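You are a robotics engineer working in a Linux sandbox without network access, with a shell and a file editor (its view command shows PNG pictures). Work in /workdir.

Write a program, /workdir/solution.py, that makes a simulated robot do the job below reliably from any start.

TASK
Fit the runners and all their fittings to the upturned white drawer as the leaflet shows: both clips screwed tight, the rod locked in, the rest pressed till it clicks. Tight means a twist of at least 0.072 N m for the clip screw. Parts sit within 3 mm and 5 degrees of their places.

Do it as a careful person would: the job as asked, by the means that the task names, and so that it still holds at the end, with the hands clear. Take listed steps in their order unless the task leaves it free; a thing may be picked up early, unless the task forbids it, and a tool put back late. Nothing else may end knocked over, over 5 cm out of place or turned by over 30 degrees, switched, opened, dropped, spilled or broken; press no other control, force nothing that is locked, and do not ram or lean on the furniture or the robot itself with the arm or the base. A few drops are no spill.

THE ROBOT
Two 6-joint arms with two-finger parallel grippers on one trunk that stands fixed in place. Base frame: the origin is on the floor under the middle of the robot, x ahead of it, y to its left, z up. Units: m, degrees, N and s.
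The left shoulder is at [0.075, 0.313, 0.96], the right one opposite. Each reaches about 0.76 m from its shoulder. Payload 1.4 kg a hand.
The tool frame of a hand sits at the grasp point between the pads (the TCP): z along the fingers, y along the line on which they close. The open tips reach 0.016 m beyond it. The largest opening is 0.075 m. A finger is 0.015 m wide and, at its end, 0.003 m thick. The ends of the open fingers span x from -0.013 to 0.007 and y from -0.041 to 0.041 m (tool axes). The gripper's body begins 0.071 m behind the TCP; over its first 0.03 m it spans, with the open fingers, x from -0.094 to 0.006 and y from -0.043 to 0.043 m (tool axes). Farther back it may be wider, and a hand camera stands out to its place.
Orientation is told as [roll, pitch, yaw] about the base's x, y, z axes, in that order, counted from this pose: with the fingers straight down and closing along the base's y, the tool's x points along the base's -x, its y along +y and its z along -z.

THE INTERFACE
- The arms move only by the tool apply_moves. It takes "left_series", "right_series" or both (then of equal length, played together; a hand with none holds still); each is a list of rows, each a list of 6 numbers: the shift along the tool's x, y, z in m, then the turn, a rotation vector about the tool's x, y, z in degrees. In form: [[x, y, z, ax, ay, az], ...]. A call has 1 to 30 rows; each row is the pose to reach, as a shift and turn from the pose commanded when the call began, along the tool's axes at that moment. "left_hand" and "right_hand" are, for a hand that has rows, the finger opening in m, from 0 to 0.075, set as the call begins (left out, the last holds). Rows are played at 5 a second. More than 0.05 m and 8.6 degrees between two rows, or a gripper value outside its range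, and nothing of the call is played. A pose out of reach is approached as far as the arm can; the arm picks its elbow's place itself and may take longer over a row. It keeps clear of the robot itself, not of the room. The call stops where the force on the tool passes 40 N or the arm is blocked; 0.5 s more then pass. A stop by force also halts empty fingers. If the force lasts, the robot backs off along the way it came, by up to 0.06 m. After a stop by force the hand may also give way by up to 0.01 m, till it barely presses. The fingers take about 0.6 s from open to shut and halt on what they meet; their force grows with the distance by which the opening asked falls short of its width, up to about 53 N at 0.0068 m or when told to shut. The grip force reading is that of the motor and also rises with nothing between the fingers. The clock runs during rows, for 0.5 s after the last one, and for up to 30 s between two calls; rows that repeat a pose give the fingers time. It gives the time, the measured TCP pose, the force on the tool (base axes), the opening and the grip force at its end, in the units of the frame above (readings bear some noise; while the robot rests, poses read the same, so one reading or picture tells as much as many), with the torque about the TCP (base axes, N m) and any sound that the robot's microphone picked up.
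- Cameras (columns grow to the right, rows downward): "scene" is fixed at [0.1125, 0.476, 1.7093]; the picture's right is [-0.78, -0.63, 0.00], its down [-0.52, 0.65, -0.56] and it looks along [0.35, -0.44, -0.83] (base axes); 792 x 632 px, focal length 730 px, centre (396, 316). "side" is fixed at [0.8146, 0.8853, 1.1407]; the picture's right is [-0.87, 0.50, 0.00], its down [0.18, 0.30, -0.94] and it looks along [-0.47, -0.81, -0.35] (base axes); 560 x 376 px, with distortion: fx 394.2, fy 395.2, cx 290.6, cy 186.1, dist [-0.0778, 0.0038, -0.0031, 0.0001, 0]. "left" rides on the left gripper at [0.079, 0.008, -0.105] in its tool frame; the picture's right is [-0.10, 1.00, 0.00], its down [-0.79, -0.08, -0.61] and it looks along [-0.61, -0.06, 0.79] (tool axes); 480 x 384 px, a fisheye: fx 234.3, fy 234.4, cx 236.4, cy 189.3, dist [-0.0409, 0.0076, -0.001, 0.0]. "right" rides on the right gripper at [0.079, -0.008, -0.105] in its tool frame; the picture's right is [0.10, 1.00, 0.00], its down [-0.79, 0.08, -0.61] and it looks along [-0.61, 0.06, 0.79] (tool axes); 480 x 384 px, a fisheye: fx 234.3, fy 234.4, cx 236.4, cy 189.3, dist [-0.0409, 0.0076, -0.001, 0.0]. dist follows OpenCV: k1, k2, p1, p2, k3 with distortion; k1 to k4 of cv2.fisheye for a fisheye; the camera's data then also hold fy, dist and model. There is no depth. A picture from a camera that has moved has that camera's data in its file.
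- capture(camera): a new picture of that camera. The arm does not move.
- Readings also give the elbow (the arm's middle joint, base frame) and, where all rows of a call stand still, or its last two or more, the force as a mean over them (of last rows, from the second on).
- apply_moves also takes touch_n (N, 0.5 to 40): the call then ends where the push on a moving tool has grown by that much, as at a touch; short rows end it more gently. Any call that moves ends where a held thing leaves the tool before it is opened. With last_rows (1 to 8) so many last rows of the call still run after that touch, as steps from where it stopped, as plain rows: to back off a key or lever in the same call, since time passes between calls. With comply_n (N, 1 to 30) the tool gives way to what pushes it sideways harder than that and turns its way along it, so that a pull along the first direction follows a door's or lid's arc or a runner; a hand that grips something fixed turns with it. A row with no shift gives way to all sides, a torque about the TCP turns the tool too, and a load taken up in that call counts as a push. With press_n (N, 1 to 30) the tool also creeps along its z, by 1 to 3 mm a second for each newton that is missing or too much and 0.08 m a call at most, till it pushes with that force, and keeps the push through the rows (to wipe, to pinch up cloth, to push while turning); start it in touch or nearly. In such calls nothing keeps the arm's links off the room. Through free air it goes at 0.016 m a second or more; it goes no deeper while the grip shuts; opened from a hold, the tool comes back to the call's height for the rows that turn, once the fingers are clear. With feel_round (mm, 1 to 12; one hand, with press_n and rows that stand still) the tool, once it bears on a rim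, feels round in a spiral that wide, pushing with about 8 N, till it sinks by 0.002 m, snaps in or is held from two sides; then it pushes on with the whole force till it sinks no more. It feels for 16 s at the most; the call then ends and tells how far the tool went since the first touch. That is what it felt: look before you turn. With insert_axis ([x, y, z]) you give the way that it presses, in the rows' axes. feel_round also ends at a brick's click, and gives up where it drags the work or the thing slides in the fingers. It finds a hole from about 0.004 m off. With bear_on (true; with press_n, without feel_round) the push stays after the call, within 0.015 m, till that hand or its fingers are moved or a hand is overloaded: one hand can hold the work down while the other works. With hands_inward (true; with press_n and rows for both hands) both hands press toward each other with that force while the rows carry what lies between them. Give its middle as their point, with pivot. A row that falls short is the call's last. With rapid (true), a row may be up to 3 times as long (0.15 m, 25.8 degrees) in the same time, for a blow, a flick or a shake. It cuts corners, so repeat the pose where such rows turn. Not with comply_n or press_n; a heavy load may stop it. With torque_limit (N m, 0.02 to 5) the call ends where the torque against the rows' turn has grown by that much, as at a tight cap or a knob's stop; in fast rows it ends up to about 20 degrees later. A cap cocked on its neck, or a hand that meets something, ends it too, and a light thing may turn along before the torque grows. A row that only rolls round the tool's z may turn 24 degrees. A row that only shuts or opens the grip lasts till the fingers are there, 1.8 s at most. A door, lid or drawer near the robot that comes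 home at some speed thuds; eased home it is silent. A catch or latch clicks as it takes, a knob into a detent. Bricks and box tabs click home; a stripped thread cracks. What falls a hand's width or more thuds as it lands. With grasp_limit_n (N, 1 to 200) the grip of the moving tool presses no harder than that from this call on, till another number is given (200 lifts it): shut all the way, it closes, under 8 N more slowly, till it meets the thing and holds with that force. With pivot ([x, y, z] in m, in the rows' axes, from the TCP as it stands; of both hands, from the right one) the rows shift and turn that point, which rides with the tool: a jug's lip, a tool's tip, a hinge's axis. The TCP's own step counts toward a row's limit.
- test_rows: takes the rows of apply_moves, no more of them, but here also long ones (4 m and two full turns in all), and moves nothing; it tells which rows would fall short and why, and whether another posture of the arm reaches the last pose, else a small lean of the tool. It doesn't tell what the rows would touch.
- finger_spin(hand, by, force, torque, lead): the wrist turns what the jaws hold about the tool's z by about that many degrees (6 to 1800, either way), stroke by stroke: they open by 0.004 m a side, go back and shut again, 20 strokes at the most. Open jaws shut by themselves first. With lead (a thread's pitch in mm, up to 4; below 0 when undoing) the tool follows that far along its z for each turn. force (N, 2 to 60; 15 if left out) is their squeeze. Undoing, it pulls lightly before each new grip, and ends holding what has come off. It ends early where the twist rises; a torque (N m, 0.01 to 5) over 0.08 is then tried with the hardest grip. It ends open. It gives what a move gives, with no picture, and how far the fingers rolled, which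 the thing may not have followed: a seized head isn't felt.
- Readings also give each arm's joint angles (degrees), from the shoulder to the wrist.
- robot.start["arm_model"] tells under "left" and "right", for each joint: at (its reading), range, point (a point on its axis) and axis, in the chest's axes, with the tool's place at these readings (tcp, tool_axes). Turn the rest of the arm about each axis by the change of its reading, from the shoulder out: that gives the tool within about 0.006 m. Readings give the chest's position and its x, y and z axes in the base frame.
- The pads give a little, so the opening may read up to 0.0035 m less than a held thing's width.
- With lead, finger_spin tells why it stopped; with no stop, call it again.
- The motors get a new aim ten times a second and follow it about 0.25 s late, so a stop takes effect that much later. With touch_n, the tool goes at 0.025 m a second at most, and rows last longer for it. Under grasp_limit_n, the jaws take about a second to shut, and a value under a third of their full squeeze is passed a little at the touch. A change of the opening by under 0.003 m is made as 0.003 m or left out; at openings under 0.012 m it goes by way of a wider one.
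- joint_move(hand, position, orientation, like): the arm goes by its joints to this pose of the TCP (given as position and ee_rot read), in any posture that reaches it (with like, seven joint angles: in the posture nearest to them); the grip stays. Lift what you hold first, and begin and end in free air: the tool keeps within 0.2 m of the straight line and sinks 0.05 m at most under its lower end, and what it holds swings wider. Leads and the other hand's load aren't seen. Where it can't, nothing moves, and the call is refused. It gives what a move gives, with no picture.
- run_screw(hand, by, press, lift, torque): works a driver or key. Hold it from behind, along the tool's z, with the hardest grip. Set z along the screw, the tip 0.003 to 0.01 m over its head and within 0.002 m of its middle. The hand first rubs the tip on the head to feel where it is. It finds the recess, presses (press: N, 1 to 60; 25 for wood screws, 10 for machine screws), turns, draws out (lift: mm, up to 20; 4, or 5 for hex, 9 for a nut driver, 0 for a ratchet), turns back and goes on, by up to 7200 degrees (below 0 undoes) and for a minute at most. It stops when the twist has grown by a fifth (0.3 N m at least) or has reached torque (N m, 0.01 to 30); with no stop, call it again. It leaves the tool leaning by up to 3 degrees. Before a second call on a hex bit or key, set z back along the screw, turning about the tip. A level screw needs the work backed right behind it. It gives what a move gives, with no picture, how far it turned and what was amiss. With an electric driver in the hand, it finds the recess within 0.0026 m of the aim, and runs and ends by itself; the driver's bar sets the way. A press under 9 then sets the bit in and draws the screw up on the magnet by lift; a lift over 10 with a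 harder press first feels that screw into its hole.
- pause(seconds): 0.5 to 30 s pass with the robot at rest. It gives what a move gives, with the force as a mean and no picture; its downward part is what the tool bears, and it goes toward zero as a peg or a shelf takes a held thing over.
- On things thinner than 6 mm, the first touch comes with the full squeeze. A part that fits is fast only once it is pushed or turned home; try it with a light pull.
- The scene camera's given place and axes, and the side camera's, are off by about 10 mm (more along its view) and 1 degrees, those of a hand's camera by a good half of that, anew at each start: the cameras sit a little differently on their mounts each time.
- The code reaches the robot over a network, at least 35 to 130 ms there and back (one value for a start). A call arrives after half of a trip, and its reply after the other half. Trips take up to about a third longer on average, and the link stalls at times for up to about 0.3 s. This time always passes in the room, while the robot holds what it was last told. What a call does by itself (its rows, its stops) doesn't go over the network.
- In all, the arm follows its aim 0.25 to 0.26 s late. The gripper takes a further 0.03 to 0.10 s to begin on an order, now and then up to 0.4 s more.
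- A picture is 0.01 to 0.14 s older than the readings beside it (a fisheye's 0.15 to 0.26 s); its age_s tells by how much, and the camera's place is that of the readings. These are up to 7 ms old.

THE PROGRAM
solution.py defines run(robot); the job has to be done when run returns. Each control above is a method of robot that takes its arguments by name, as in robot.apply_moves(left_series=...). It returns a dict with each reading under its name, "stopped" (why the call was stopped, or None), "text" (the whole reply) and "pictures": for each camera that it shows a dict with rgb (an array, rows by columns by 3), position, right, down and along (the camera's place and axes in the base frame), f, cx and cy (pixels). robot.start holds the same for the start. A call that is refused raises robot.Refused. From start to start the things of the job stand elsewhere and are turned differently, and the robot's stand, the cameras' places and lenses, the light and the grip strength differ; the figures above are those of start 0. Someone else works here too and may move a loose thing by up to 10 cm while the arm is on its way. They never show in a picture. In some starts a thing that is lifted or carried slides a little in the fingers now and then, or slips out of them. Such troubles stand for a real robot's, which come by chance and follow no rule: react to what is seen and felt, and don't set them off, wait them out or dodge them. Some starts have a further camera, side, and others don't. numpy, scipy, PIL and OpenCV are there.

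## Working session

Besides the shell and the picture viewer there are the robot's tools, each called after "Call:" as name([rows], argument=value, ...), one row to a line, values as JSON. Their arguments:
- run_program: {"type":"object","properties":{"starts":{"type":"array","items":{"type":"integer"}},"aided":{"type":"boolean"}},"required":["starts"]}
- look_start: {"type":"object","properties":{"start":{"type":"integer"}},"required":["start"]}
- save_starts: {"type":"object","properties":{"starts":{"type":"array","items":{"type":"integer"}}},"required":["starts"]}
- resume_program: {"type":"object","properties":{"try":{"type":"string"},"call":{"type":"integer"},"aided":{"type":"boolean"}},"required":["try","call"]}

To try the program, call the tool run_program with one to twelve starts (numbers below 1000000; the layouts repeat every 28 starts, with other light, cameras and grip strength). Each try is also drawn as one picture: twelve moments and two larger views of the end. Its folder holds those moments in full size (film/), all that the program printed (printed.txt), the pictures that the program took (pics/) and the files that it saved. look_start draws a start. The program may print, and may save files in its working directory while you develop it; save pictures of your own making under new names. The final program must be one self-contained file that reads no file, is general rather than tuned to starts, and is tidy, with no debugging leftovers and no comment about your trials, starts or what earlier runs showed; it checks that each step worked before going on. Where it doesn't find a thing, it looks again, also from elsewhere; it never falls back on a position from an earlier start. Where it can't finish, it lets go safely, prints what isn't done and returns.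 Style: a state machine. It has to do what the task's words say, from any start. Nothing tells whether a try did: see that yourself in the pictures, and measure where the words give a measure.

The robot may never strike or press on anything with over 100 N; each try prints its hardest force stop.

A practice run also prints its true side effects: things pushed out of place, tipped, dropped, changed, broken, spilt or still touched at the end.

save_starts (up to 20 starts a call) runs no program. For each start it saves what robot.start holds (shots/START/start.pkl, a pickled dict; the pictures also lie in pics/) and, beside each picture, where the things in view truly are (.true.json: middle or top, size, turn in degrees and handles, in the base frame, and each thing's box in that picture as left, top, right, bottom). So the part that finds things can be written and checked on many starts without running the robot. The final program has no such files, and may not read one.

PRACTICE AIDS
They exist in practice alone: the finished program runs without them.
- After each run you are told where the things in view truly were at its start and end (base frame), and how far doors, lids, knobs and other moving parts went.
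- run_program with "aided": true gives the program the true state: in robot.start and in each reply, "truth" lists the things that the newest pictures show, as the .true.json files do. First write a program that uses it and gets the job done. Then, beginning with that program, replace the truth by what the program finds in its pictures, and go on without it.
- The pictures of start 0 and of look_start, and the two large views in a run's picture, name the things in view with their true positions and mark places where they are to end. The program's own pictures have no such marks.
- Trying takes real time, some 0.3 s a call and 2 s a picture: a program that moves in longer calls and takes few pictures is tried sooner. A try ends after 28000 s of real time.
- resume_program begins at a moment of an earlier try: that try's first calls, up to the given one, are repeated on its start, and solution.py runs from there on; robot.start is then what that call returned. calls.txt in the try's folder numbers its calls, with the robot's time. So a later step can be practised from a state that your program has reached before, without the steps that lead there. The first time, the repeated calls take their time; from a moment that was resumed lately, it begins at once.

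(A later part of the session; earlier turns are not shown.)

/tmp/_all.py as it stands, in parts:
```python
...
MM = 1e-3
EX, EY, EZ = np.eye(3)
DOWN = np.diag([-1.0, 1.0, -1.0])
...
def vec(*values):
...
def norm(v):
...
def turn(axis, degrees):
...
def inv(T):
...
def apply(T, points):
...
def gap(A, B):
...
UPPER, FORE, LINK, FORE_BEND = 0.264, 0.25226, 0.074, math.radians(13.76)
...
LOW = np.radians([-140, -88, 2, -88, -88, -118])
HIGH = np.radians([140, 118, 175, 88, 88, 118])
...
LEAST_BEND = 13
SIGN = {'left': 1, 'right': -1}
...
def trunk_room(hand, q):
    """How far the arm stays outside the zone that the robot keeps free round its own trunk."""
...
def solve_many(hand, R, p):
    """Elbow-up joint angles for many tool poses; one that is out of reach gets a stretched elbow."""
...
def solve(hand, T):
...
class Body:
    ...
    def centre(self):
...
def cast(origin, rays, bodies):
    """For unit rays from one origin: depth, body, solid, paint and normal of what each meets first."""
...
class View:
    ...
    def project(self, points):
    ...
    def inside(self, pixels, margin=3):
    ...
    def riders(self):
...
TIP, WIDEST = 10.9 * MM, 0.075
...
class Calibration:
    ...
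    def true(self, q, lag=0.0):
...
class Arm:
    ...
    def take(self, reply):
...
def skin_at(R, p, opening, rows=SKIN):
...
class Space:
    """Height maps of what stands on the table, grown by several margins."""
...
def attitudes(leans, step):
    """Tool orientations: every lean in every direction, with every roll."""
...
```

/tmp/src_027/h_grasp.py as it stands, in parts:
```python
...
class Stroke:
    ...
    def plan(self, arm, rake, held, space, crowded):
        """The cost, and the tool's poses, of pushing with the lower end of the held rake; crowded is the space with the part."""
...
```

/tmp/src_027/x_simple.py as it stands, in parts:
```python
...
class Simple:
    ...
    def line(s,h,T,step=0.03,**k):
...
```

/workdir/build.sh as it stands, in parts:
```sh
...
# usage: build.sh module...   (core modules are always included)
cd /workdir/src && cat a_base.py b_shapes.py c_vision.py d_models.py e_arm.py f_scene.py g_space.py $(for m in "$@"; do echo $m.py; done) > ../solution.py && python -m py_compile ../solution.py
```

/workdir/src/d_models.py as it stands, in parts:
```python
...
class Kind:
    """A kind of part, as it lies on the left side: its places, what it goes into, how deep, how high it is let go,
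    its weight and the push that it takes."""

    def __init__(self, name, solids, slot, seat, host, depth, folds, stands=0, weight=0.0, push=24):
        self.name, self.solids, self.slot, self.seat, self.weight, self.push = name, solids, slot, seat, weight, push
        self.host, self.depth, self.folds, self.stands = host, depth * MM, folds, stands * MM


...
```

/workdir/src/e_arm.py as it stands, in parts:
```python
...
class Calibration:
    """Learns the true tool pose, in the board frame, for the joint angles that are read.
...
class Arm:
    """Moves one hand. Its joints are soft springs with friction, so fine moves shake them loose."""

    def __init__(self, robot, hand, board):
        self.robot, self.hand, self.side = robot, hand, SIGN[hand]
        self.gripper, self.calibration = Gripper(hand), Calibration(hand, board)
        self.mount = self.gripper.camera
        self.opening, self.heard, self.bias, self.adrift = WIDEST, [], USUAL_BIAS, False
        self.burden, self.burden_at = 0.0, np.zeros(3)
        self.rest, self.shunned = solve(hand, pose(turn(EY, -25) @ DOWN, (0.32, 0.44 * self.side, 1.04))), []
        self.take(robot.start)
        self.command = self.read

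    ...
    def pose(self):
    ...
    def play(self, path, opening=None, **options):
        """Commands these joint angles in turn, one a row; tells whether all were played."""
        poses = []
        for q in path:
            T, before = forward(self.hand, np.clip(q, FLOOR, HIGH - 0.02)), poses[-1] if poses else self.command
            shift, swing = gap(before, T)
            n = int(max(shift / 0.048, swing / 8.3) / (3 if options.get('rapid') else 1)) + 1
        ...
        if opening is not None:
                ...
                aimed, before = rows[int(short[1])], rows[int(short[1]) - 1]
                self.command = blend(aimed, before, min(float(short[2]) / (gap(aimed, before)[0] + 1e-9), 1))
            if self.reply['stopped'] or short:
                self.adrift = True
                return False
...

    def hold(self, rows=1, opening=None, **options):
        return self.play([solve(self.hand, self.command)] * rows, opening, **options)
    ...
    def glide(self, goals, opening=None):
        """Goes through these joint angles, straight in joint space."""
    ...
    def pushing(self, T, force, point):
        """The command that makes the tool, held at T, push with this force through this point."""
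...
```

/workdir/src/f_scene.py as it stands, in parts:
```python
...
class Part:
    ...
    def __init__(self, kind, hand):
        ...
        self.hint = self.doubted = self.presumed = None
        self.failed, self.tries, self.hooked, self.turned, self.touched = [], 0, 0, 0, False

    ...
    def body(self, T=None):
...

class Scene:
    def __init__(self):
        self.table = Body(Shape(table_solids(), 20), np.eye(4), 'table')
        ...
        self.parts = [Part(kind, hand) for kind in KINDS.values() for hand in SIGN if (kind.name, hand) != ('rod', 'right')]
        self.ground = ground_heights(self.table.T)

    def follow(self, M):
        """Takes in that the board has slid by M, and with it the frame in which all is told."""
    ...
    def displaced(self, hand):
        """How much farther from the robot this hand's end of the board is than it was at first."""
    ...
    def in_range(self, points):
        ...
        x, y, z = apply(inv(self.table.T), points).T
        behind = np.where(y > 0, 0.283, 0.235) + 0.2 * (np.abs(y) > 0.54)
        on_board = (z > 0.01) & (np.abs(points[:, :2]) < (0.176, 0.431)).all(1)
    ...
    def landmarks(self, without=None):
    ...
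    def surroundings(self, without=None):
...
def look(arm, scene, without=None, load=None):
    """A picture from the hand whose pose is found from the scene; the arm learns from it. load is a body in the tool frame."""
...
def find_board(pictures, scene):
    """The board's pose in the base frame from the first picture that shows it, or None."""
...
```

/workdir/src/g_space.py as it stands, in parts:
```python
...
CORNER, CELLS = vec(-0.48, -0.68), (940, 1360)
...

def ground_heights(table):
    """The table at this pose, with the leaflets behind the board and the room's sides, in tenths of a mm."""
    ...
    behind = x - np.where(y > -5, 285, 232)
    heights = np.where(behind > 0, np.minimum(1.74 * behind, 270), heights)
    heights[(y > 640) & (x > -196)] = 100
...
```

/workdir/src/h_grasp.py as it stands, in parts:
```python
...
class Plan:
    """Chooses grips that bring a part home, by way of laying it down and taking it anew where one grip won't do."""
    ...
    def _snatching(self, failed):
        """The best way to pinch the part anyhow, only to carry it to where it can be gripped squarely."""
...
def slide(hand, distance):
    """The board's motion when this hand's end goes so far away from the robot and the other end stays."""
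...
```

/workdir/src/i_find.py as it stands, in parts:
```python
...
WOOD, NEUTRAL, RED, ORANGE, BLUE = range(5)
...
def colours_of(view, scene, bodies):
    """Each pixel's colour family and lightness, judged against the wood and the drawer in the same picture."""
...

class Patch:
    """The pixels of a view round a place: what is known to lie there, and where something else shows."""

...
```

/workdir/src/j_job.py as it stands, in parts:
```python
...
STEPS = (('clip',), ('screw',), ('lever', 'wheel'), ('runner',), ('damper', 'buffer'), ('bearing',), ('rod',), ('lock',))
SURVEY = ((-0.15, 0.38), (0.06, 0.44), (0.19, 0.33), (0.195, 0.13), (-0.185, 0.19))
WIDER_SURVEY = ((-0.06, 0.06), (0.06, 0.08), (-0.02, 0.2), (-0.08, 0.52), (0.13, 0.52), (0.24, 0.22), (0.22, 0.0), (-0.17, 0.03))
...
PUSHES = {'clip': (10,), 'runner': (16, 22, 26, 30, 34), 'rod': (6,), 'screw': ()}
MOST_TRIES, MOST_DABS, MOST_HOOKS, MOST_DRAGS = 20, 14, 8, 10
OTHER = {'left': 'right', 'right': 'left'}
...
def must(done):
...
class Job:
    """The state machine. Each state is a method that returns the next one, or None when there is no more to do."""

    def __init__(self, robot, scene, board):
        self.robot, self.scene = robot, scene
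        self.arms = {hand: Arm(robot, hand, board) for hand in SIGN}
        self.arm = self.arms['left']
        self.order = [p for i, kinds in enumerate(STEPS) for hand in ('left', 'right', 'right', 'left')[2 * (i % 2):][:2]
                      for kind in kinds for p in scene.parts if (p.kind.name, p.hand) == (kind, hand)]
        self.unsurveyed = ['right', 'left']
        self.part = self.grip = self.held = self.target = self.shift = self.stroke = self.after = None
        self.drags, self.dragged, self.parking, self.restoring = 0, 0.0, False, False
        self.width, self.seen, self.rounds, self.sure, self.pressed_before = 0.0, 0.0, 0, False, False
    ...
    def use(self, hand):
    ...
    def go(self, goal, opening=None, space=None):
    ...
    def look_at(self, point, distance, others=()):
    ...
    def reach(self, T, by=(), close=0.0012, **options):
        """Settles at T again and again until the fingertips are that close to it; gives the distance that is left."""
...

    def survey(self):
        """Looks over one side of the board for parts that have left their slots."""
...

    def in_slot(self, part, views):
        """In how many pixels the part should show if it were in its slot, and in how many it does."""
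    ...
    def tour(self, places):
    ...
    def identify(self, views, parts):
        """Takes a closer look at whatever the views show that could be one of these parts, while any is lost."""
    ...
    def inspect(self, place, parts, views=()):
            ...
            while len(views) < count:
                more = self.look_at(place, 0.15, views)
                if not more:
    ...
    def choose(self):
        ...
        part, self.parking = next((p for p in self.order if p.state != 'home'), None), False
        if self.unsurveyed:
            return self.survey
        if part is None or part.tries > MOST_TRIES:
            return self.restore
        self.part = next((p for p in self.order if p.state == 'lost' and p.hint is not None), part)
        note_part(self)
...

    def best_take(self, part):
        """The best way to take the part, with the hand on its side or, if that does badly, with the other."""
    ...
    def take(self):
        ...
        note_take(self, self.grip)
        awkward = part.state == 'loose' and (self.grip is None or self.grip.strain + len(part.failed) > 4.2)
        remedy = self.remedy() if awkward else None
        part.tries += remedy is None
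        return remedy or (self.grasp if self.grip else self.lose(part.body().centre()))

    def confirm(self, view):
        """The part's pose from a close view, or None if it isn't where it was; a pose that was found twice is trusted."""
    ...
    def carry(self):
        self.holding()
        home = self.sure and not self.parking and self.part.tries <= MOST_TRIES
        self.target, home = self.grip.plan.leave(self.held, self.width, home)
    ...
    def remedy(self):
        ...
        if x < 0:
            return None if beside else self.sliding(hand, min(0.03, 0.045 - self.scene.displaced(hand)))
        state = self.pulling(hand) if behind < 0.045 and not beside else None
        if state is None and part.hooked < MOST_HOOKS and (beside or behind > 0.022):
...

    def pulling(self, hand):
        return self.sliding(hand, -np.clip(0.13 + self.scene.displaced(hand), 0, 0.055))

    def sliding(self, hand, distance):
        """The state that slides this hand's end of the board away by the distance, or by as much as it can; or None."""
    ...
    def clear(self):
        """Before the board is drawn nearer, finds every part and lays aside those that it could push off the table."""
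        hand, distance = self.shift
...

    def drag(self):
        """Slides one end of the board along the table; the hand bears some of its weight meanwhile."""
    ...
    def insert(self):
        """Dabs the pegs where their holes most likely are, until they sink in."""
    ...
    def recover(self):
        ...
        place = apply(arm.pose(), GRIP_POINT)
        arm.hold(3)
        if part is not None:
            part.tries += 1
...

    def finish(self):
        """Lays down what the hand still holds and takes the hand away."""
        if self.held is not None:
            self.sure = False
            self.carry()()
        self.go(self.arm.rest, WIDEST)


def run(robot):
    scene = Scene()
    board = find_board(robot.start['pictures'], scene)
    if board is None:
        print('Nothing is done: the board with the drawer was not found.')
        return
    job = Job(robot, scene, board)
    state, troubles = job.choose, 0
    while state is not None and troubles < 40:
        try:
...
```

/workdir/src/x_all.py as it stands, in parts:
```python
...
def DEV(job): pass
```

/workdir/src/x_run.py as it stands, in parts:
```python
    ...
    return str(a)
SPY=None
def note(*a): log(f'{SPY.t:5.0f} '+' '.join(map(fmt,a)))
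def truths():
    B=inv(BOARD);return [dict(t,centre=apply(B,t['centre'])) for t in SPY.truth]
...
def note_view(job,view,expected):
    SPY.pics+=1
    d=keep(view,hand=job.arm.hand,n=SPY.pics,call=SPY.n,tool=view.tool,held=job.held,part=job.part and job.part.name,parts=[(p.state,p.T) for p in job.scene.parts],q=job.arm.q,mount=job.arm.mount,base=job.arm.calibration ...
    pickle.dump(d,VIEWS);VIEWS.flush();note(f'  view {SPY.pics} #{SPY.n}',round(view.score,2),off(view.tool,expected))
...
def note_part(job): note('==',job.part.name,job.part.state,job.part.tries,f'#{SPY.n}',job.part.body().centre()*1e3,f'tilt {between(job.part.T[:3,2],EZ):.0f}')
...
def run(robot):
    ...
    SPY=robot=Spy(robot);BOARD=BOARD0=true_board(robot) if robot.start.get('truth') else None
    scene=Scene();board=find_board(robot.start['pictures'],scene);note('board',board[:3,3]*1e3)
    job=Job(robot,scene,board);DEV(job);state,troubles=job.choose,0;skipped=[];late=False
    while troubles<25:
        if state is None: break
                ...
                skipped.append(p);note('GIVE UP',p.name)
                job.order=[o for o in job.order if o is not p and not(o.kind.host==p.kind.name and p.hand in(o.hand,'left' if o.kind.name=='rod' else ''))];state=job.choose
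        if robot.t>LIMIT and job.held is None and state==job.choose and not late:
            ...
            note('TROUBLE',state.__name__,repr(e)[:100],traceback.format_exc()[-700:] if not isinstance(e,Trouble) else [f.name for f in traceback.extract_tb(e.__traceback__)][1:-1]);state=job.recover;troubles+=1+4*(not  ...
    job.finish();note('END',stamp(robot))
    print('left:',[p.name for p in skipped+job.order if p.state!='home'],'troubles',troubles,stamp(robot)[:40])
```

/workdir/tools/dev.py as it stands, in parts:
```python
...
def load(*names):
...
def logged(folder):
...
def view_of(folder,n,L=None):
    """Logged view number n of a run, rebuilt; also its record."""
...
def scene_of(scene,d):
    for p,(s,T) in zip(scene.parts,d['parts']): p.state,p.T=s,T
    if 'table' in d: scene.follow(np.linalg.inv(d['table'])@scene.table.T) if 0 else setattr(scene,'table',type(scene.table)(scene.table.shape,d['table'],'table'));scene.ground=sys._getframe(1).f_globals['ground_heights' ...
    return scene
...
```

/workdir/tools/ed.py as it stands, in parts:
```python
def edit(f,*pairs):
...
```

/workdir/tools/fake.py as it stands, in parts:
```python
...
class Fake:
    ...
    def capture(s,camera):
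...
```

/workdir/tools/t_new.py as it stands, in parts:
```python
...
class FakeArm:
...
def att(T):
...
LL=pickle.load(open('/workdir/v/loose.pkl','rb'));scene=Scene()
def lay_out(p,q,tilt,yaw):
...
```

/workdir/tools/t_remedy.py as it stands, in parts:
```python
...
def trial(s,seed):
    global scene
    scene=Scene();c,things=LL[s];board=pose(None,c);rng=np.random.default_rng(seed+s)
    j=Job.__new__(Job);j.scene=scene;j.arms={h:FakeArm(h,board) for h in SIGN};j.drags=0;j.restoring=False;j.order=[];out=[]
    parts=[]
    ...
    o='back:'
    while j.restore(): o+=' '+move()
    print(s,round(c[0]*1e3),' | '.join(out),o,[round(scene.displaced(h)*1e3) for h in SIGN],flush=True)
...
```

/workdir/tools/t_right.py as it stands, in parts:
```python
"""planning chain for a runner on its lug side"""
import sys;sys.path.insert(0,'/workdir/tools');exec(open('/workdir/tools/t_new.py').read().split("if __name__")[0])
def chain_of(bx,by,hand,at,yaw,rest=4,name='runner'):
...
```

```bash
cd /workdir; export OMP_NUM_THREADS=1; cat > /tmp/e1.py <<'E'
import sys;sys.path.insert(0,'/workdir/tools');from ed import edit
edit('g_space.py',
 (('def ground_heights(table):','    heights = np.where(behind > 0'),'''def ground_heights(table, feet):
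    """The table at this pose, with the leaflets behind the board and the room's sides, in tenths of a mm."""
    u, v = np.meshgrid(*[CORNER[k] / MM + np.arange(CELLS[k], dtype=np.float32) + 0.5 for k in (0, 1)], indexing='ij')
    x, y = (a * u + b * v + c / MM for a, b, _, c in inv(table)[:2])
    heights = np.where(x > -196, 0.0, -100.0)
    behind = x - foot_at(feet, y * MM) / MM + 4
'''))
edit('f_scene.py',
 ('class Scene:\n','''def foot_at(feet, y):
    """How far behind the board's first place the leaflets stand on the table; feet holds a line for each side."""
    left, right = (middle + slope * (y - 0.26 * SIGN[hand]) for hand, (middle, slope) in feet.items())
    return np.where(y > -0.005, left, right)


class Scene:
'''),
 ('''        self.ground = ground_heights(self.table.T)

    def follow''','''        self.feet = {hand: (0.22, 0.0) for hand in SIGN}
        self.ground = ground_heights(self.table.T, self.feet)

    def follow'''),
 ('''        self.ground = ground_heights(self.table.T)
        for part''','''        self.ground = ground_heights(self.table.T, self.feet)
        for part'''),
 ("behind = np.where(y > 0, 0.283, 0.235) + 0.2 * (np.abs(y) > 0.54)","behind = foot_at(self.feet, y) - 0.005 + 0.2 * (np.abs(y) > 0.56)"))
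edit('i_find.py',
 ('class Patch:\n','''def find_leaflet(views, scene, hand):
    """Takes in where the table's wood gives way to the leaflet behind one side of the board."""
    x, y = (a.ravel() for a in np.meshgrid(np.arange(0.2, 0.35, 0.002), SIGN[hand] * np.arange(0.1, 0.42, 0.005)))
    points, votes = apply(scene.table.T, np.c_[x, y, 0 * x]), np.zeros(len(x))
    for view in views:
        bodies, eye, pixels = scene.landmarks() + scene.surroundings() + view.riders(), view.T[:3, 3], view.project(points)
        far = np.linalg.norm(points - eye, axis=1)
        seen = view.inside(pixels) & (cast(eye, (points - eye) / far[:, None], bodies)[0] > far - 0.002) & (view.score > 0.4)
        wood = colours_of(view, scene, bodies)[0][tuple(pixels[seen, ::-1].round().astype(int).T)] == WOOD
        votes[seen] += np.where(wood, 1, -1.5) / far[seen] ** 2
    lines = [(middle, slope) for middle in np.arange(0.21, 0.33, 0.002) for slope in np.arange(-0.2, 0.21, 0.01)]
    if (votes > 0).sum() > 100:
        scene.feet[hand] = max(lines, key=lambda line: votes[x < line[0] + line[1] * (y - 0.26 * SIGN[hand])].sum())
        scene.ground = ground_heights(scene.table.T, scene.feet)


class Patch:
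'''))
E
python /tmp/e1.py; sed -i "s/\['ground_heights'\](d\['table'\])/['ground_heights'](d['table'],scene.feet)/; s/    if 'table' in d: scene.follow/    scene.feet=d.get('feet',{'left':(0.29,0),'right':(0.24,0)})\n    if 'table' in d: scene.follow/" tools/dev.py
sed -i "s/table=job.scene.table.T)/table=job.scene.table.T,feet=dict(job.scene.feet))/" src/x_run.py
cat > /tmp/t2.py <<'E'
import sys;sys.path.insert(0,'/workdir/tools');from dev import *
load('a_base','b_shapes','c_vision','d_models','e_arm','f_scene','g_space','i_find')
for folder in sorted(glob.glob('/workdir/runs/031_*')):
    L=logged(folder);scene=Scene();t=time.time()
    for hand in('right','left'):
        ns=[n+1 for n,d in enumerate(L[:40]) if d['hand']==hand][:6]
        find_leaflet([view_of(folder,n,L)[0] for n in ns],scene,hand)
    print(folder[-3:],{h:(round(a*1e3),round(b,2)) for h,(a,b) in scene.feet.items()},(foot_at(scene.feet,vec(-0.05,-0.46))*1e3).round(),round(time.time()-t,1))
E
python /tmp/t2.py
```

```text
340 {'left': (294, np.float64(0.01)), 'right': (240, np.float64(-0.09))} [221. 258.] 0.7
345 {'left': (294, np.float64(0.0)), 'right': (260, np.float64(-0.12))} [235. 284.] 0.6
352 {'left': (294, np.float64(0.0)), 'right': (238, np.float64(0.02))} [242. 234.] 0.6
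355 {'left': (294, np.float64(0.01)), 'right': (284, np.float64(0.08))} [301. 268.] 0.6
361 {'left': (296, np.float64(0.0)), 'right': (230, np.float64(0.06))} [243. 218.] 0.6
364 {'left': (296, np.float64(0.0)), 'right': (242, np.float64(-0.01))} [240. 244.] 0.7
366 {'left': (294, np.float64(-0.01)), 'right': (264, np.float64(-0.15))} [232. 294.] 0.6
369 {'left': (294, np.float64(0.0)), 'right': (268, np.float64(0.16))} [302. 236.] 0.6
371 {'left': (296, np.float64(0.0)), 'right': (264, np.float64(0.04))} [272. 256.] 0.6
386 {'left': (294, np.float64(0.01)), 'right': (280, np.float64(0.05))} [291. 270.] 0.6
```

```bash
cd /workdir; export OMP_NUM_THREADS=1; cat > /tmp/e2.py <<'E'
import sys;sys.path.insert(0,'/workdir/tools');from ed import edit
edit('e_arm.py',
 ("        self.burden, self.burden_at = 0.0, np.zeros(3)\n","        self.burden, self.burden_at, self.way_back = 0.0, np.zeros(3), []\n"),
 ("""(gap(aimed, before)[0] + 1e-9), 1))
""","""(gap(aimed, before)[0] + 1e-9), 1))
                self.way_back = [solve(self.hand, T) for T in rows[int(short[1]) - 1::-1][:2]]
"""),
 ("""    def hold(self, rows=1""","""    def back_off(self):
        \"\"\"Comes to rest after a stop; from a row that fell short, it goes back along the way it came.\"\"\"
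        path, self.way_back = self.way_back, []
        self.play(path + (path[-1:] or [solve(self.hand, self.command)]) * 3)

    def hold(self, rows=1"""))
edit('f_scene.py',
 ("self.failed, self.tries, self.hooked, self.turned, self.touched = [], 0, 0, 0, False","self.failed, self.tries, self.hooked, self.turned, self.touched, self.spared = [], 0, 0, 0, False, 0"))
edit('j_job.py',
 (("    def survey(self):","    def in_slot"),'''    def park(self):
        """Takes both hands out to the sides, so that neither is in the other's way."""
        self.after = self.park
        for self.arm in sorted(self.arms.values(), key=lambda arm: -arm.side * arm.read[1, 3]):
            must(self.arm.glide([self.arm.rest], WIDEST))
        self.after = None
        return self.choose

    def survey(self):
        """Looks over one side of the board for parts that have left their slots."""
        hand, self.part = self.unsurveyed[0], None
        parts = [p for p in self.scene.parts if p.hand == hand]
        self.use(hand)
        must(self.arm.glide([solve(hand, pose(DOWN, (0.28, 0.41 * SIGN[hand], 0.97)))]))
        views = [self.look()] + self.tour(SURVEY)
        find_leaflet(views, self.scene, hand)
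        for part in parts:
            drawn, shown = self.in_slot(part, views)
            part.state = 'lost' if shown < 0.25 * drawn else 'slot'
        note('missing', [p.name for p in self.scene.parts if p.state == 'lost'], vec(*self.scene.feet[hand]) * 1e3)
        self.unsurveyed.remove(hand)
        self.identify(views, parts)
        return self.choose

'''),
 ("more = self.look_at(place, 0.15, views)","more = self.look_at(place, 0.21 if any(p.long for p in parts) else 0.15, views)"),
 ("""        awkward = part.state == 'loose' and (self.grip is None or self.grip.strain + len(part.failed) > 4.2)
        remedy = self.remedy() if awkward else None
""","""        awkward = part.state == 'loose' and (self.grip is None or self.grip.strain + len(part.failed) > 4.2)
        if self.parking and self.shift[1] > 0:
            part.spared += 2 if self.grip is None or self.grip.strain > 7 else 1
            return self.grasp if part.spared < 3 and self.grip else self.clear
        remedy = self.remedy() if awkward else None
"""),
 ("""            return None if beside else self.sliding(hand, min(0.03, 0.045 - self.scene.displaced(hand)))
""","""            return None if beside else self.pushing(hand)
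"""),
 ("""    def pulling(self, hand):
""","""    def pushing(self, hand):
        room = min(foot_at(self.scene.feet, 0.43 * SIGN[hand]) - 0.197, 0.045) - self.scene.displaced(hand)
        return self.sliding(hand, np.clip(room, 0, 0.03))

    def pulling(self, hand):
"""),
 (('''        """Before the board is drawn nearer''',"    def drag(self):"),'''        """Before the board is slid, finds every part and lays aside those that it could push off the table or out of reach."""
        hand, distance = self.shift
        for self.part in [p for p in self.order if p.state in ('lost', 'loose') and p.tries <= MOST_TRIES]:
            if self.part.state == 'lost':
                note_part(self)
                return self.find
            middle, corners = self.part.body().centre(), apply(self.part.T, self.part.hull)
            moved = apply(slide(hand, distance), middle)
            if distance < 0:
                swept = apply(inv(self.scene.table.T), moved)[0] < -0.15
            else:
                swept = 0 < corners[:, 0].min() < 0.175 + 1.3 * (moved - middle)[0] - 0.006 and self.part.spared < 2
            if swept and corners[:, 2].min() < 0.012 and np.abs(corners[:, 1]).min() < 0.45:
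                note_part(self)
                self.parking = True
                return self.take
        self.parking = False
        return self.drag

'''),
 ("""        arm.hold(3)
        if part is not None:""","""        arm.back_off()
        if part is not None:"""),
 (("def run(robot):",None),'''def attempt(robot, job, state):
    """The state that follows this one."""
    try:
        return state()
    except (Trouble, robot.Refused, ValueError, IndexError, np.linalg.LinAlgError):
        job.troubles += 1
        return job.recover if job.troubles < MOST_TROUBLES else None


def run(robot):
    scene = Scene()
    board = find_board(robot.start['pictures'], scene)
    if board is None:
        print('Nothing is done: the board with the drawer was not found.')
        return
    job = Job(robot, scene, board)
    state = job.park
    while state is not None:
        state = attempt(robot, job, state)
    job.finish()
    left = [part.name for part in job.order if part.state != 'home']
    print('Not fitted: ' + ', '.join(left) if left else 'All parts are fitted.')
'''))
edit('x_run.py',("state,troubles=job.choose,0;skipped","state,troubles=job.park,0;skipped"))
E
python /tmp/e2.py; cat tools/t_new.py | head -40
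```

```text
import sys;sys.path.insert(0,'/workdir/tools');from dev import *
load('a_base','b_shapes','c_vision','d_models','e_arm','f_scene','g_space','i_find','h_grasp','j_job')
def note(*a): pass
class FakeArm:
    def __init__(s,hand,board):
        s.hand=hand;s.side=SIGN[hand];s.calibration=Calibration(hand,board);s.gripper=Gripper(hand);s.mount=s.gripper.camera;s.opening=0.03
        s.rest=s.q=solve(hand,pose(DOWN,(0.27,0.42*s.side,0.97)));s.shunned=[]
def att(T):
    z=T[:3,2];return f"lean{between(z,-EZ):.0f}{'c' if T[2,0]<-0.05 else 'f'} cz{T[2,1]:.1f}"
LL=pickle.load(open('/workdir/v/loose.pkl','rb'));scene=Scene()
def lay_out(p,q,tilt,yaw):
    p.state='lost';sp=Space(scene)
    down=min([r for r in p.rests if r[1]>8],key=lambda r:abs(between(r[0],-EZ)-tilt)-0.01*r[1])[0]
    R=turn(EZ,yaw if p.kind.name!='runner' else 90)@facing(down);T=pose(R,q*MM*vec(1,1,0)-R@p.shape.centre*vec(1,1,0)-EZ*(R[2]@p.hull.T).min())
    out=EX*np.sign(q[0]) if abs(q[1])<432 else EY*np.sign(q[1]);T=shifted(T,-out*0.015*(abs(q[0])<199 and abs(q[1])<452))
    for i in range(60):
        P=apply(T,p.shape.points)
        if (P[:,2]-sp.height(P,0)).min()>-0.001: break
        T=shifted(T,out*MM)
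    p.T,p.state=T,'loose';return sp
if __name__=='__main__':
  for h in SIGN: p=scene.part('clip',h);p.T,p.state=p.seat,'home'
  sp=Space(scene);j=Job.__new__(Job)
  for bx,by in((.353,-.115),(.353,.085),(.403,-.065),(.453,.035),(.503,-.115),(.503,.055),(.553,-.065),(.553,-.015)):
    board=pose(None,(bx,by,.72));o=[]
    for h in SIGN:
        j.arm=FakeArm(h,board);j.part=scene.part('screw',h);P=j.strokes(sp)
        o.append(f"{len(P)}:"+(f"{between(P[0][:3,2],-EZ):.0f}:{math.degrees(math.atan2(P[0][1,0],P[0][0,0])):.0f}" if P else ''))
        for d in(-0.055,0.03):
            T,w=handle(j.arm,sp,d);o.append('None' if T is None else f"{att(T)[:7]} x{apply(T,GRIP_POINT)[0]*1e3:.0f} z{apply(T,GRIP_POINT)[2]*1e3:.0f}")
    print(bx,by,' | '.join(o))
```

```bash
cd /workdir; export OMP_NUM_THREADS=1; cat > /tmp/e3.py <<'E'
import sys;sys.path.insert(0,'/workdir/tools');from ed import edit
edit('e_arm.py',
 ("def __init__(self, robot, hand, board):\n        self.robot","def __init__(self, robot, hand):\n        self.robot"),
 ("Calibration(hand, board)\n        self.mount","Calibration(hand, pose())\n        self.mount"))
edit('j_job.py',
 ("MOST_TRIES, MOST_DABS, MOST_HOOKS, MOST_DRAGS = 20, 14, 8, 10","MOST_TRIES, MOST_DABS, MOST_HOOKS, MOST_DRAGS, MOST_TROUBLES = 24, 14, 8, 12, 40"),
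 ("SURVEY = ((-0.15, 0.38)","LOOKOUTS = ((0.32, 0.44, 1.04), (0.26, 0.3, 1.0), (0.4, 0.36, 1.02))\nSURVEY = ((-0.15, 0.38)"),
 (("    def __init__(self, robot, scene, board):","        self.arm = self.arms['left']"),'''    def __init__(self, robot):
        self.robot, self.scene = robot, Scene()
        self.arms = {hand: Arm(robot, hand) for hand in SIGN}
'''),
 ("for kind in kinds for p in scene.parts if","for kind in kinds for p in self.scene.parts if"),
 ("self.drags, self.dragged, self.parking, self.restoring = 0, 0.0, False, False","self.troubles, self.drags, self.dragged, self.parking, self.restoring = 0, 0, 0.0, False, False"),
 ("""        self.after = None
        return self.choose

    def survey""",'''        self.after = self.seek_board
        return self.seek_board

    def seek_board(self):
        """Finds the board in the first pictures, or else in new ones with the hands elsewhere."""
        first = self.robot.start['pictures']
        board = find_board(first, self.scene)
        for place in LOOKOUTS:
            if board is None:
                for hand, self.arm in self.arms.items():
                    must(self.arm.glide([solve(hand, pose(turn(EY, -25) @ DOWN, place * vec(1, SIGN[hand], 1)))]))
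                board = find_board({name: self.robot.capture(camera=name)['pictures'][name] for name in first}, self.scene)
        if board is None:
            print('The board with the drawer was not found.')
            return None
        note('board', board[:3, 3] * 1e3)
        for hand, arm in self.arms.items():
            arm.calibration = Calibration(hand, board)
        self.after = None
        return self.choose

    def survey'''),
 ("""        if self.unsurveyed:
            return self.survey
        if part is None or part.tries > MOST_TRIES:
            return self.restore
""","""        if part is None or self.hopeless(part):
            return self.restore
        if self.unsurveyed:
            return self.survey
"""),
 ("    def best_take(self, part):",'''    def hopeless(self, part):
        return part.tries > MOST_TRIES or self.troubles > MOST_TROUBLES

    def best_take(self, part):'''),
 ("and not self.parking and self.part.tries <= MOST_TRIES","and not self.parking and not self.hopeless(self.part)"),
 ("if p.state in ('lost', 'loose') and p.tries <= MOST_TRIES]","if p.state in ('lost', 'loose') and not self.hopeless(p)]"),
 ("""                return state
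        return None

    # ------------------------------------------------------------ fitting""","""                return state
        return self.finish

    # ------------------------------------------------------------ fitting"""),
 (("    def finish(self):",None),'''    def finish(self):
        """Takes the hand away."""
        self.go(self.arm.rest, WIDEST)


def run(robot):
    job = Job(robot)
    state = job.park
    while state is not None and job.troubles < MOST_TROUBLES + 10:
        try:
            state = state()
        except Exception as error:
            print(f'{state.__name__} was broken off: {error!r}')
            state, job.troubles = job.recover, job.troubles + 1
    left = [part.name for part in job.order if part.state != 'home']
    print('Not fitted: ' + ', '.join(left) if left else 'All parts are fitted.')
'''))
edit('x_run.py',
 (("    scene=Scene();board=find_board","    while troubles<25"),"    job=Job(robot);DEV(job);state,troubles=job.park,0;skipped=[];late=False\n"),
 ("    job.finish();note('END'","    note('END'"),
 ("o.kind.host==p.kind.name","HOST[o.kind.name]==p.kind.name"),
 ("SPY=None\n","SPY=None\nHOST=dict(clip='',screw='clip',wheel='clip',lever='clip',runner='',damper='runner',buffer='runner',bearing='runner',rod='bearing',lock='bearing')\n"))
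edit('d_models.py',
 ("its places, what it goes into, how deep, how high","its places, how deep it goes in, how many of its turns look the same, how high"),
 ("slot, seat, host, depth, folds","slot, seat, depth, folds"),
 ("self.host, self.depth, self.folds, self.stands = host, depth","self.depth, self.folds, self.stands = depth"))
import re
s=open('/workdir/src/d_models.py').read();s=re.sub(r", '(drawer|clip|runner|bearing)', (\d)",r", \2",s);open('/workdir/src/d_models.py','w').write(s)
E
python /tmp/e3.py; sed -n '/^class Kind/,/^def both/p' src/d_models.py; sed -i "s/while j.restore(): o/while j.restore()!=j.finish: o/; s/j.drags=0;/j.drags=0;j.troubles=0;/; s/    scene=Scene();c,things/    scene=Scene();scene.feet={'left':(0.294,0),'right':(0.25,0)};scene.follow(np.eye(4));c,things/" tools/t_remedy.py; python tools/t_remedy.py 1 14 7 21 8 13
```

```text
class Kind:
    """A kind of part, as it lies on the left side: its places, how deep it goes in, how many of its turns look the same, how high it is let go,
    its weight and the push that it takes."""

    def __init__(self, name, solids, slot, seat, depth, folds, stands=0, weight=0.0, push=24):
        self.name, self.solids, self.slot, self.seat, self.weight, self.push = name, solids, slot, seat, weight, push
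        self.depth, self.folds, self.stands = depth * MM, folds, stands * MM


ROUND = 0
KINDS = {k.name: k for k in (
    Kind('clip', clip_solids, vec(-115, 285, BOARD_TOP), CLIP_AT, 6, 1, push=10),
    Kind('screw', screw_solids, vec(-135, 345, BOARD_TOP + 8), CLIP_TOP + vec(-12, 0, 0), 18, ROUND, 5, push=3),
    Kind('wheel', wheel_solids, vec(-80, 345, BOARD_TOP), CLIP_TOP + vec(12, 12, 0), 7, ROUND),
    Kind('lever', lever_solids, vec(-31, 285, BOARD_TOP), CLIP_TOP + vec(13, -14, 0), 7, 1),
    Kind('runner', runner_solids, vec(0, 212, BOARD_TOP), RUNNER_AT, 6, 1, weight=1.3, push=28),
    Kind('damper', damper_solids, vec(76, 275, BOARD_TOP), RUNNER_TOP + vec(6, 0, 0), 6, 1),
    Kind('buffer', buffer_solids, vec(-25, 345, BOARD_TOP), RUNNER_TOP + vec(-100, 0, 0), 7, ROUND),
    Kind('bearing', bearing_solids, vec(40, 330, BOARD_TOP), RUNNER_TOP + vec(94, 0, 0), 6, 2),
    Kind('rod', rod_solids, vec(0, 395, 36), RUNNER_TOP * vec(1, 0, 1) + vec(94, 0, 12), 14, 2, weight=0.8, push=6),
    Kind('lock', lock_solids, vec(105, 330, BOARD_TOP), RUNNER_TOP + vec(94, 0, 22), 5, 2))}


def both_sides(solids):
14 353 left screw(-184,330): L+30 L+15 NONE | left lever(190,295): 1.6 | left wheel(-234,371): 1.3 | right buffer(186,-268): 1.3 back: L-45 [0, 0]
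7 553 left wheel(-189,402): 2.1 | right buffer(-185,-264): R+21 1.2 | left bearing(192,177): L-55 L-55 k8/65 k10/60 3.8R back: L+70 L+39 R-21 [-1, 0]
21 553 right wheel(-189,-385): 0.3 | left buffer(188,193): L-55 L-55 k11/60 k8/50 2.4 back: L+70 L+40 [0, 0]
8 553 right wheel(-188,-362): 2.3 | left lock(194,259): L-55 k8/55 L-55 k12/45 0.8 back: L+70 L+40 [0, 0]
13 503 left damper(196,73): L-55 L-55 L-20 k4/65 k4/65 k7/55 4.0R | left lock(312,293): 1.3 back: L+70 L+60 [0, 0]
```

```bash
cd /workdir; ls shots/14/pics; python - <<'E'
import json
for t in json.load(open('/workdir/shots/14/pics/000_scene.true.json'))['things']: print(t['name'],t['centre'],t.get('yaw'),t.get('tilt'),t.get('box'))
E
ls runs | grep -i "start14$\|start42$\|start70$\|start98$\|start126$\|start154$\|start182$\|start210$\|start1134"; python tools/m.py v/a.png 2 1 shots/14/pics/000_scene.png shots/14/pics/000_side.png shots/14/pics/000_left.png
```

```text
000_left.json
000_left.png
000_left.true.json
000_right.json
000_right.png
000_right.true.json
000_scene.json
000_scene.png
000_scene.true.json
000_side.json
000_side.png
000_side.true.json
left locking clip [0.238, 0.37, 0.741] -90.0 0 [283, 419, 327, 460]
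right locking clip [0.238, -0.2, 0.741] -90.0 0 [625, 254, 656, 273]
pinion rod [0.353, 0.48, 0.756] 0.0 9 [134, 359, 233, 492]
clip screw [0.168, 0.415, 0.723] -107.0 82 [309, 509, 319, 527]
release lever [0.542, 0.37, 0.727] 172.0 90 [183, 306, 213, 326]
height wheel [0.17, 0.468, 0.73] 167.0 53 [261, 526, 284, 548]
left runner [0.353, 0.297, 0.754] -90.0 0 [260, 305, 374, 415]
end buffer [0.306, 0.546, 0.728] -157.0 91 [139, 479, 157, 497]
soft close damper [0.419, 0.36, 0.743] -90.0 0 [228, 334, 264, 376]
white rod bearing [0.393, 0.415, 0.746] -90.0 0 [202, 366, 230, 398]
rod lock [0.458, 0.415, 0.74] -90.0 0 [181, 346, 206, 368]
clip screw [0.218, -0.26, 0.739] -90.0 0 None
release lever [0.322, -0.2, 0.743] -90.0 0 [595, 231, 622, 255]
height wheel [0.273, -0.26, 0.739] -90.0 0 [652, 240, 668, 254]
right runner [0.353, -0.127, 0.754] -90.0 0 [504, 206, 622, 285]
end buffer [0.539, -0.193, 0.728] 103.0 91 [500, 189, 511, 197]
027_start14
030_start1134
```

View /workdir/v/a.png

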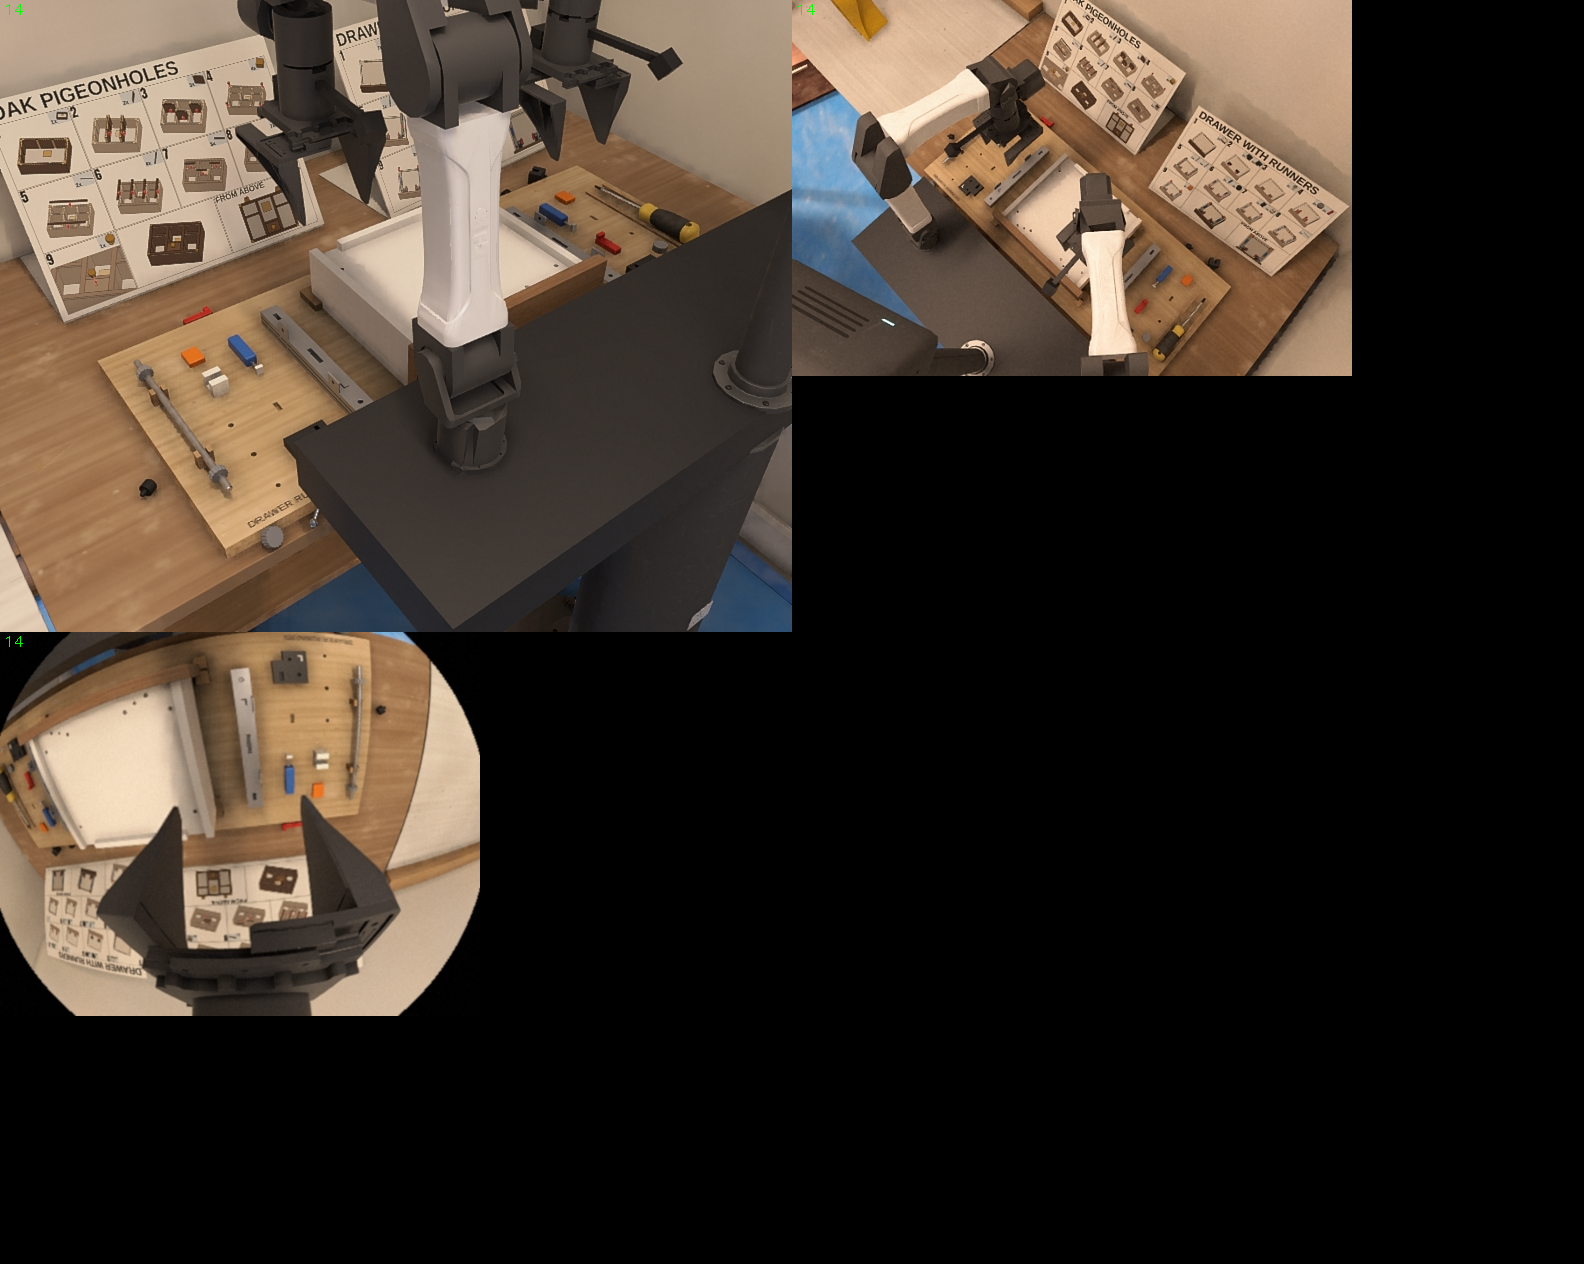

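```bash
cd /workdir; export OMP_NUM_THREADS=1; cat > /tmp/t3.py <<'E'
import sys;sys.path.insert(0,'/workdir/tools');exec(open('/workdir/tools/t_new.py').read().split("if __name__")[0])
A=attitudes(range(0,81,5),6)
for P in ((0.168,0.415,0.724),(0.168,0.435,0.724),(0.168,0.455,0.724),(0.168,0.39,0.724),(0.168,0.33,0.724),(0.185,0.415,0.724)):
  for hand in('left','right'):
    p=vec(*P)-A@vec(0.001,0,0.008);q=solve_many(hand,A,p)
    lim=np.degrees(np.minimum(q-LOW,HIGH-q).min(1));el=(np.degrees(q[:,2]-FORE_BEND)-LEAST_BEND)/2;tr=trunk_room(hand,q)/2.5e-3
    low=skin_at(A,p,0.02)[...,2].min(1)-0.72
    room=np.minimum(np.minimum(lim,el),tr)
    o=np.argsort(-room)[:2]
    for i in o: print(P,hand,f'room {room[i]:.1f} lim {lim[i]:.0f} el {el[i]:.0f} tr {tr[i]:.1f}',np.degrees(q[i]).round(0),'z',A[i][:,2].round(2),'y',A[i][:,1].round(2),f'low {low[i]*1e3:.0f}', (room>0).sum(), (room>2).sum())
E
python /tmp/t3.py
```

```text
(0.168, 0.415, 0.724) left room 20.7 lim 21 el 37 tr 20.8 [  9.  78. 101.  67. -32.   6.] z [-0.85  0.41 -0.34] y [0.39 0.91 0.13] low -63 7487 6348
(0.168, 0.415, 0.724) left room 20.6 lim 21 el 37 tr 20.6 [  3.  81. 102.  67. -39.  -1.] z [-0.77  0.58 -0.26] y [0.54 0.81 0.22] low -74 7487 6348
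(0.168, 0.415, 0.724) right room -0.8 lim 10 el -1 tr -0.8 [ 74. 108.  25. -32. -17. 100.] z [-0.03  0.98 -0.17] y [0.23 0.17 0.96] low -45 0 0
(0.168, 0.415, 0.724) right room -1.7 lim 9 el -2 tr 0.1 [ 74. 109.  23. -32. -17. 106.] z [-0.03  0.98 -0.17] y [0.33 0.17 0.93] low -53 0 0
(0.168, 0.435, 0.724) left room 22.0 lim 23 el 37 tr 22.0 [ 17.  74. 101.  65. -33.   4.] z [-0.85  0.31 -0.42] y [0.24 0.95 0.22] low -56 8494 7184
(0.168, 0.435, 0.724) left room 21.3 lim 22 el 37 tr 21.3 [  8.  81. 102.  66. -43.   1.] z [-0.77  0.58 -0.26] y [0.54 0.81 0.22] low -74 8494 7184
(0.168, 0.435, 0.724) right room -6.5 lim 11 el -6 tr -3.9 [ 69. 107.  14.  -9. -46.  84.] z [-0.45  0.85 -0.26] y [0.03 0.31 0.95] low -32 0 0
(0.168, 0.435, 0.724) right room -6.5 lim 12 el -6 tr -1.0 [ 69. 101.  14.  34. -54. 103.] z [-0.65  0.57 -0.5 ] y [0.46 0.82 0.35] low -47 0 0
(0.168, 0.455, 0.724) left room 22.2 lim 23 el 37 tr 22.2 [ 21.  74. 100.  65. -36.   6.] z [-0.85  0.31 -0.42] y [0.24 0.95 0.22] low -56 9542 8195
(0.168, 0.455, 0.724) left room 22.0 lim 22 el 37 tr 22.0 [ 13.  81. 101.  66. -48.  -2.] z [-0.77  0.58 -0.26] y [0.5  0.8  0.32] low -76 9542 8195
(0.168, 0.455, 0.724) right room -6.5 lim 12 el -6 tr -5.0 [ 69.  99.  14.  56. -59.  75.] z [-0.77  0.4  -0.5 ] y [0.21 0.89 0.4 ] low -47 0 0
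(0.168, 0.455, 0.724) right room -6.5 lim -6 el -6 tr -3.5 [ 70. 104.  14.  12. -49. 124.] z [-0.54  0.73 -0.42] y [0.64 0.68 0.36] low -57 0 0
(0.168, 0.39, 0.724) left room 20.1 lim 20 el 37 tr 20.2 [  4.  78. 101.  68. -28.   3.] z [-0.85  0.41 -0.34] y [0.39 0.91 0.13] low -63 6401 5260
(0.168, 0.39, 0.724) left room 19.4 lim 26 el 40 tr 19.4 [  4.  73. 106.  62. -27.   5.] z [-0.81  0.41 -0.42] y [0.39 0.91 0.14] low -54 6401 5260
(0.168, 0.39, 0.724) right room 3.9 lim 18 el 7 tr 3.9 [ 72. 100.  41. -40. -26.  99.] z [-0.13  0.98 -0.17] y [0.21 0.2  0.96] low -45 20 6
(0.168, 0.39, 0.724) right room 2.7 lim 22 el 5 tr 2.7 [ 71.  96.  38. -31. -38.  24.] z [-0.33  0.93 -0.17] y [-0.83 -0.2   0.52] low -23 20 6
(0.168, 0.33, 0.724) left room 19.4 lim 23 el 39 tr 19.4 [ -9.  74. 105.  65. -16.  -1.] z [-0.81  0.41 -0.42] y [0.39 0.91 0.14] low -54 5076 4374
(0.168, 0.33, 0.724) left room 19.4 lim 19 el 37 tr 19.4 [  2.  75. 101.  69.  -8.   3.] z [-0.9   0.11 -0.42] y [0.11 0.99 0.01] low -49 5076 4374
(0.168, 0.33, 0.724) right room 6.8 lim 28 el 11 tr 6.8 [ 66.  89.  50. -28. -60.   8.] z [-0.61  0.77 -0.17] y [-0.75 -0.49  0.43] low -25 159 91
(0.168, 0.33, 0.724) right room 6.4 lim 28 el 13 tr 6.4 [ 67.  88.  52. -30. -60.   2.] z [-0.61  0.77 -0.17] y [-0.78 -0.53  0.34] low -28 159 91
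(0.185, 0.415, 0.724) left room 23.1 lim 26 el 39 tr 23.1 [  6.  73. 105.  62. -35.   4.] z [-0.76  0.5  -0.42] y [0.44 0.87 0.24] low -56 8614 7294
(0.185, 0.415, 0.724) left room 23.0 lim 23 el 38 tr 23.0 [  3.  77. 103.  65. -38.   2.] z [-0.73  0.59 -0.34] y [0.54 0.81 0.24] low -66 8614 7294
(0.185, 0.415, 0.724) right room 0.3 lim 3 el 0 tr 0.3 [  73.  106.   27.  -30.  -42. -115.] z [-0.43  0.89 -0.17] y [ 0.32 -0.03 -0.95] low -49 1 0
(0.185, 0.415, 0.724) right room -0.2 lim 16 el -0 tr 0.2 [ 73. 102.  26. -27. -25.  33.] z [-0.13  0.98 -0.17] y [-0.8 -0.   0.6] low -19 1 0
```

```bash
cd /workdir; export OMP_NUM_THREADS=1; cat > /tmp/t4.py <<'E'
import sys;sys.path.insert(0,'/workdir/tools');exec(open('/workdir/tools/t_new.py').read().split("if __name__")[0])
c,things=LL[14]
for yaw in (0,17,73,90,107,163,197,253,287,343):
  o=''
  for d in(0,0.015,0.03,0.045):
    scene=Scene();scene.feet={'left':(0.294,0),'right':(0.25,0)};scene.follow(np.eye(4));board=pose(None,c)
    for h in SIGN: p=scene.part('clip',h);p.T,p.state=p.seat,'home'
    arm=FakeArm('left',board);ps=[]
    for k,q,t in things:
        if k=='screw' or k=='wheel' and q[1]>0:
            p=scene.part(k,'left');lay_out(p,q,t['tilt'],yaw);ps.append(p)
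    M=slide('left',d);scene.follow(M);arm.calibration.follow(M,0)
    for p in ps: p.T=inv(M)@p.T
    p=scene.part('screw','left');plan=Plan(arm,p,Space(scene,p));g=plan.take();s=plan._snatching([])
    o+=' | '+('NONE' if g is None else f'{g.strain:.1f}/{g.cost:.1f}{"R"*g.rough} {att(g.tool)}')+(' -' if s is None else f' s{s.strain:.1f}')
  print(yaw,p.T[:3,2].round(2),o)
E
python /tmp/t4.py
```

```text
0 [-0.99 -0.05  0.14]  | NONE - | NONE - | 6.9/17.3 lean28f cz0.0 s10.4 | 5.8/15.8 lean28f cz0.0 s9.2
17 [-0.93 -0.34  0.14]  | NONE - | NONE - | NONE - | 5.7/15.7 lean28f cz0.0 s9.3
73 [-0.24 -0.96  0.14]  | NONE - | NONE - | 7.1/17.5 lean28f cz0.0 - | 7.1/17.1 lean28f cz0.0 -
90 [ 0.05 -0.99  0.14]  | NONE - | NONE - | NONE - | NONE -
107 [ 0.34 -0.93  0.14]  | NONE - | NONE - | NONE - | NONE -
163 [ 0.96 -0.24  0.14]  | NONE - | NONE - | NONE - | NONE -
197 [0.93 0.34 0.14]  | NONE - | NONE - | NONE - | NONE -
253 [0.24 0.96 0.14]  | NONE - | NONE - | NONE - | NONE -
287 [-0.34  0.93  0.14]  | NONE - | NONE - | NONE - | NONE -
343 [-0.96  0.24  0.14]  | NONE - | NONE - | NONE - | NONE -
```

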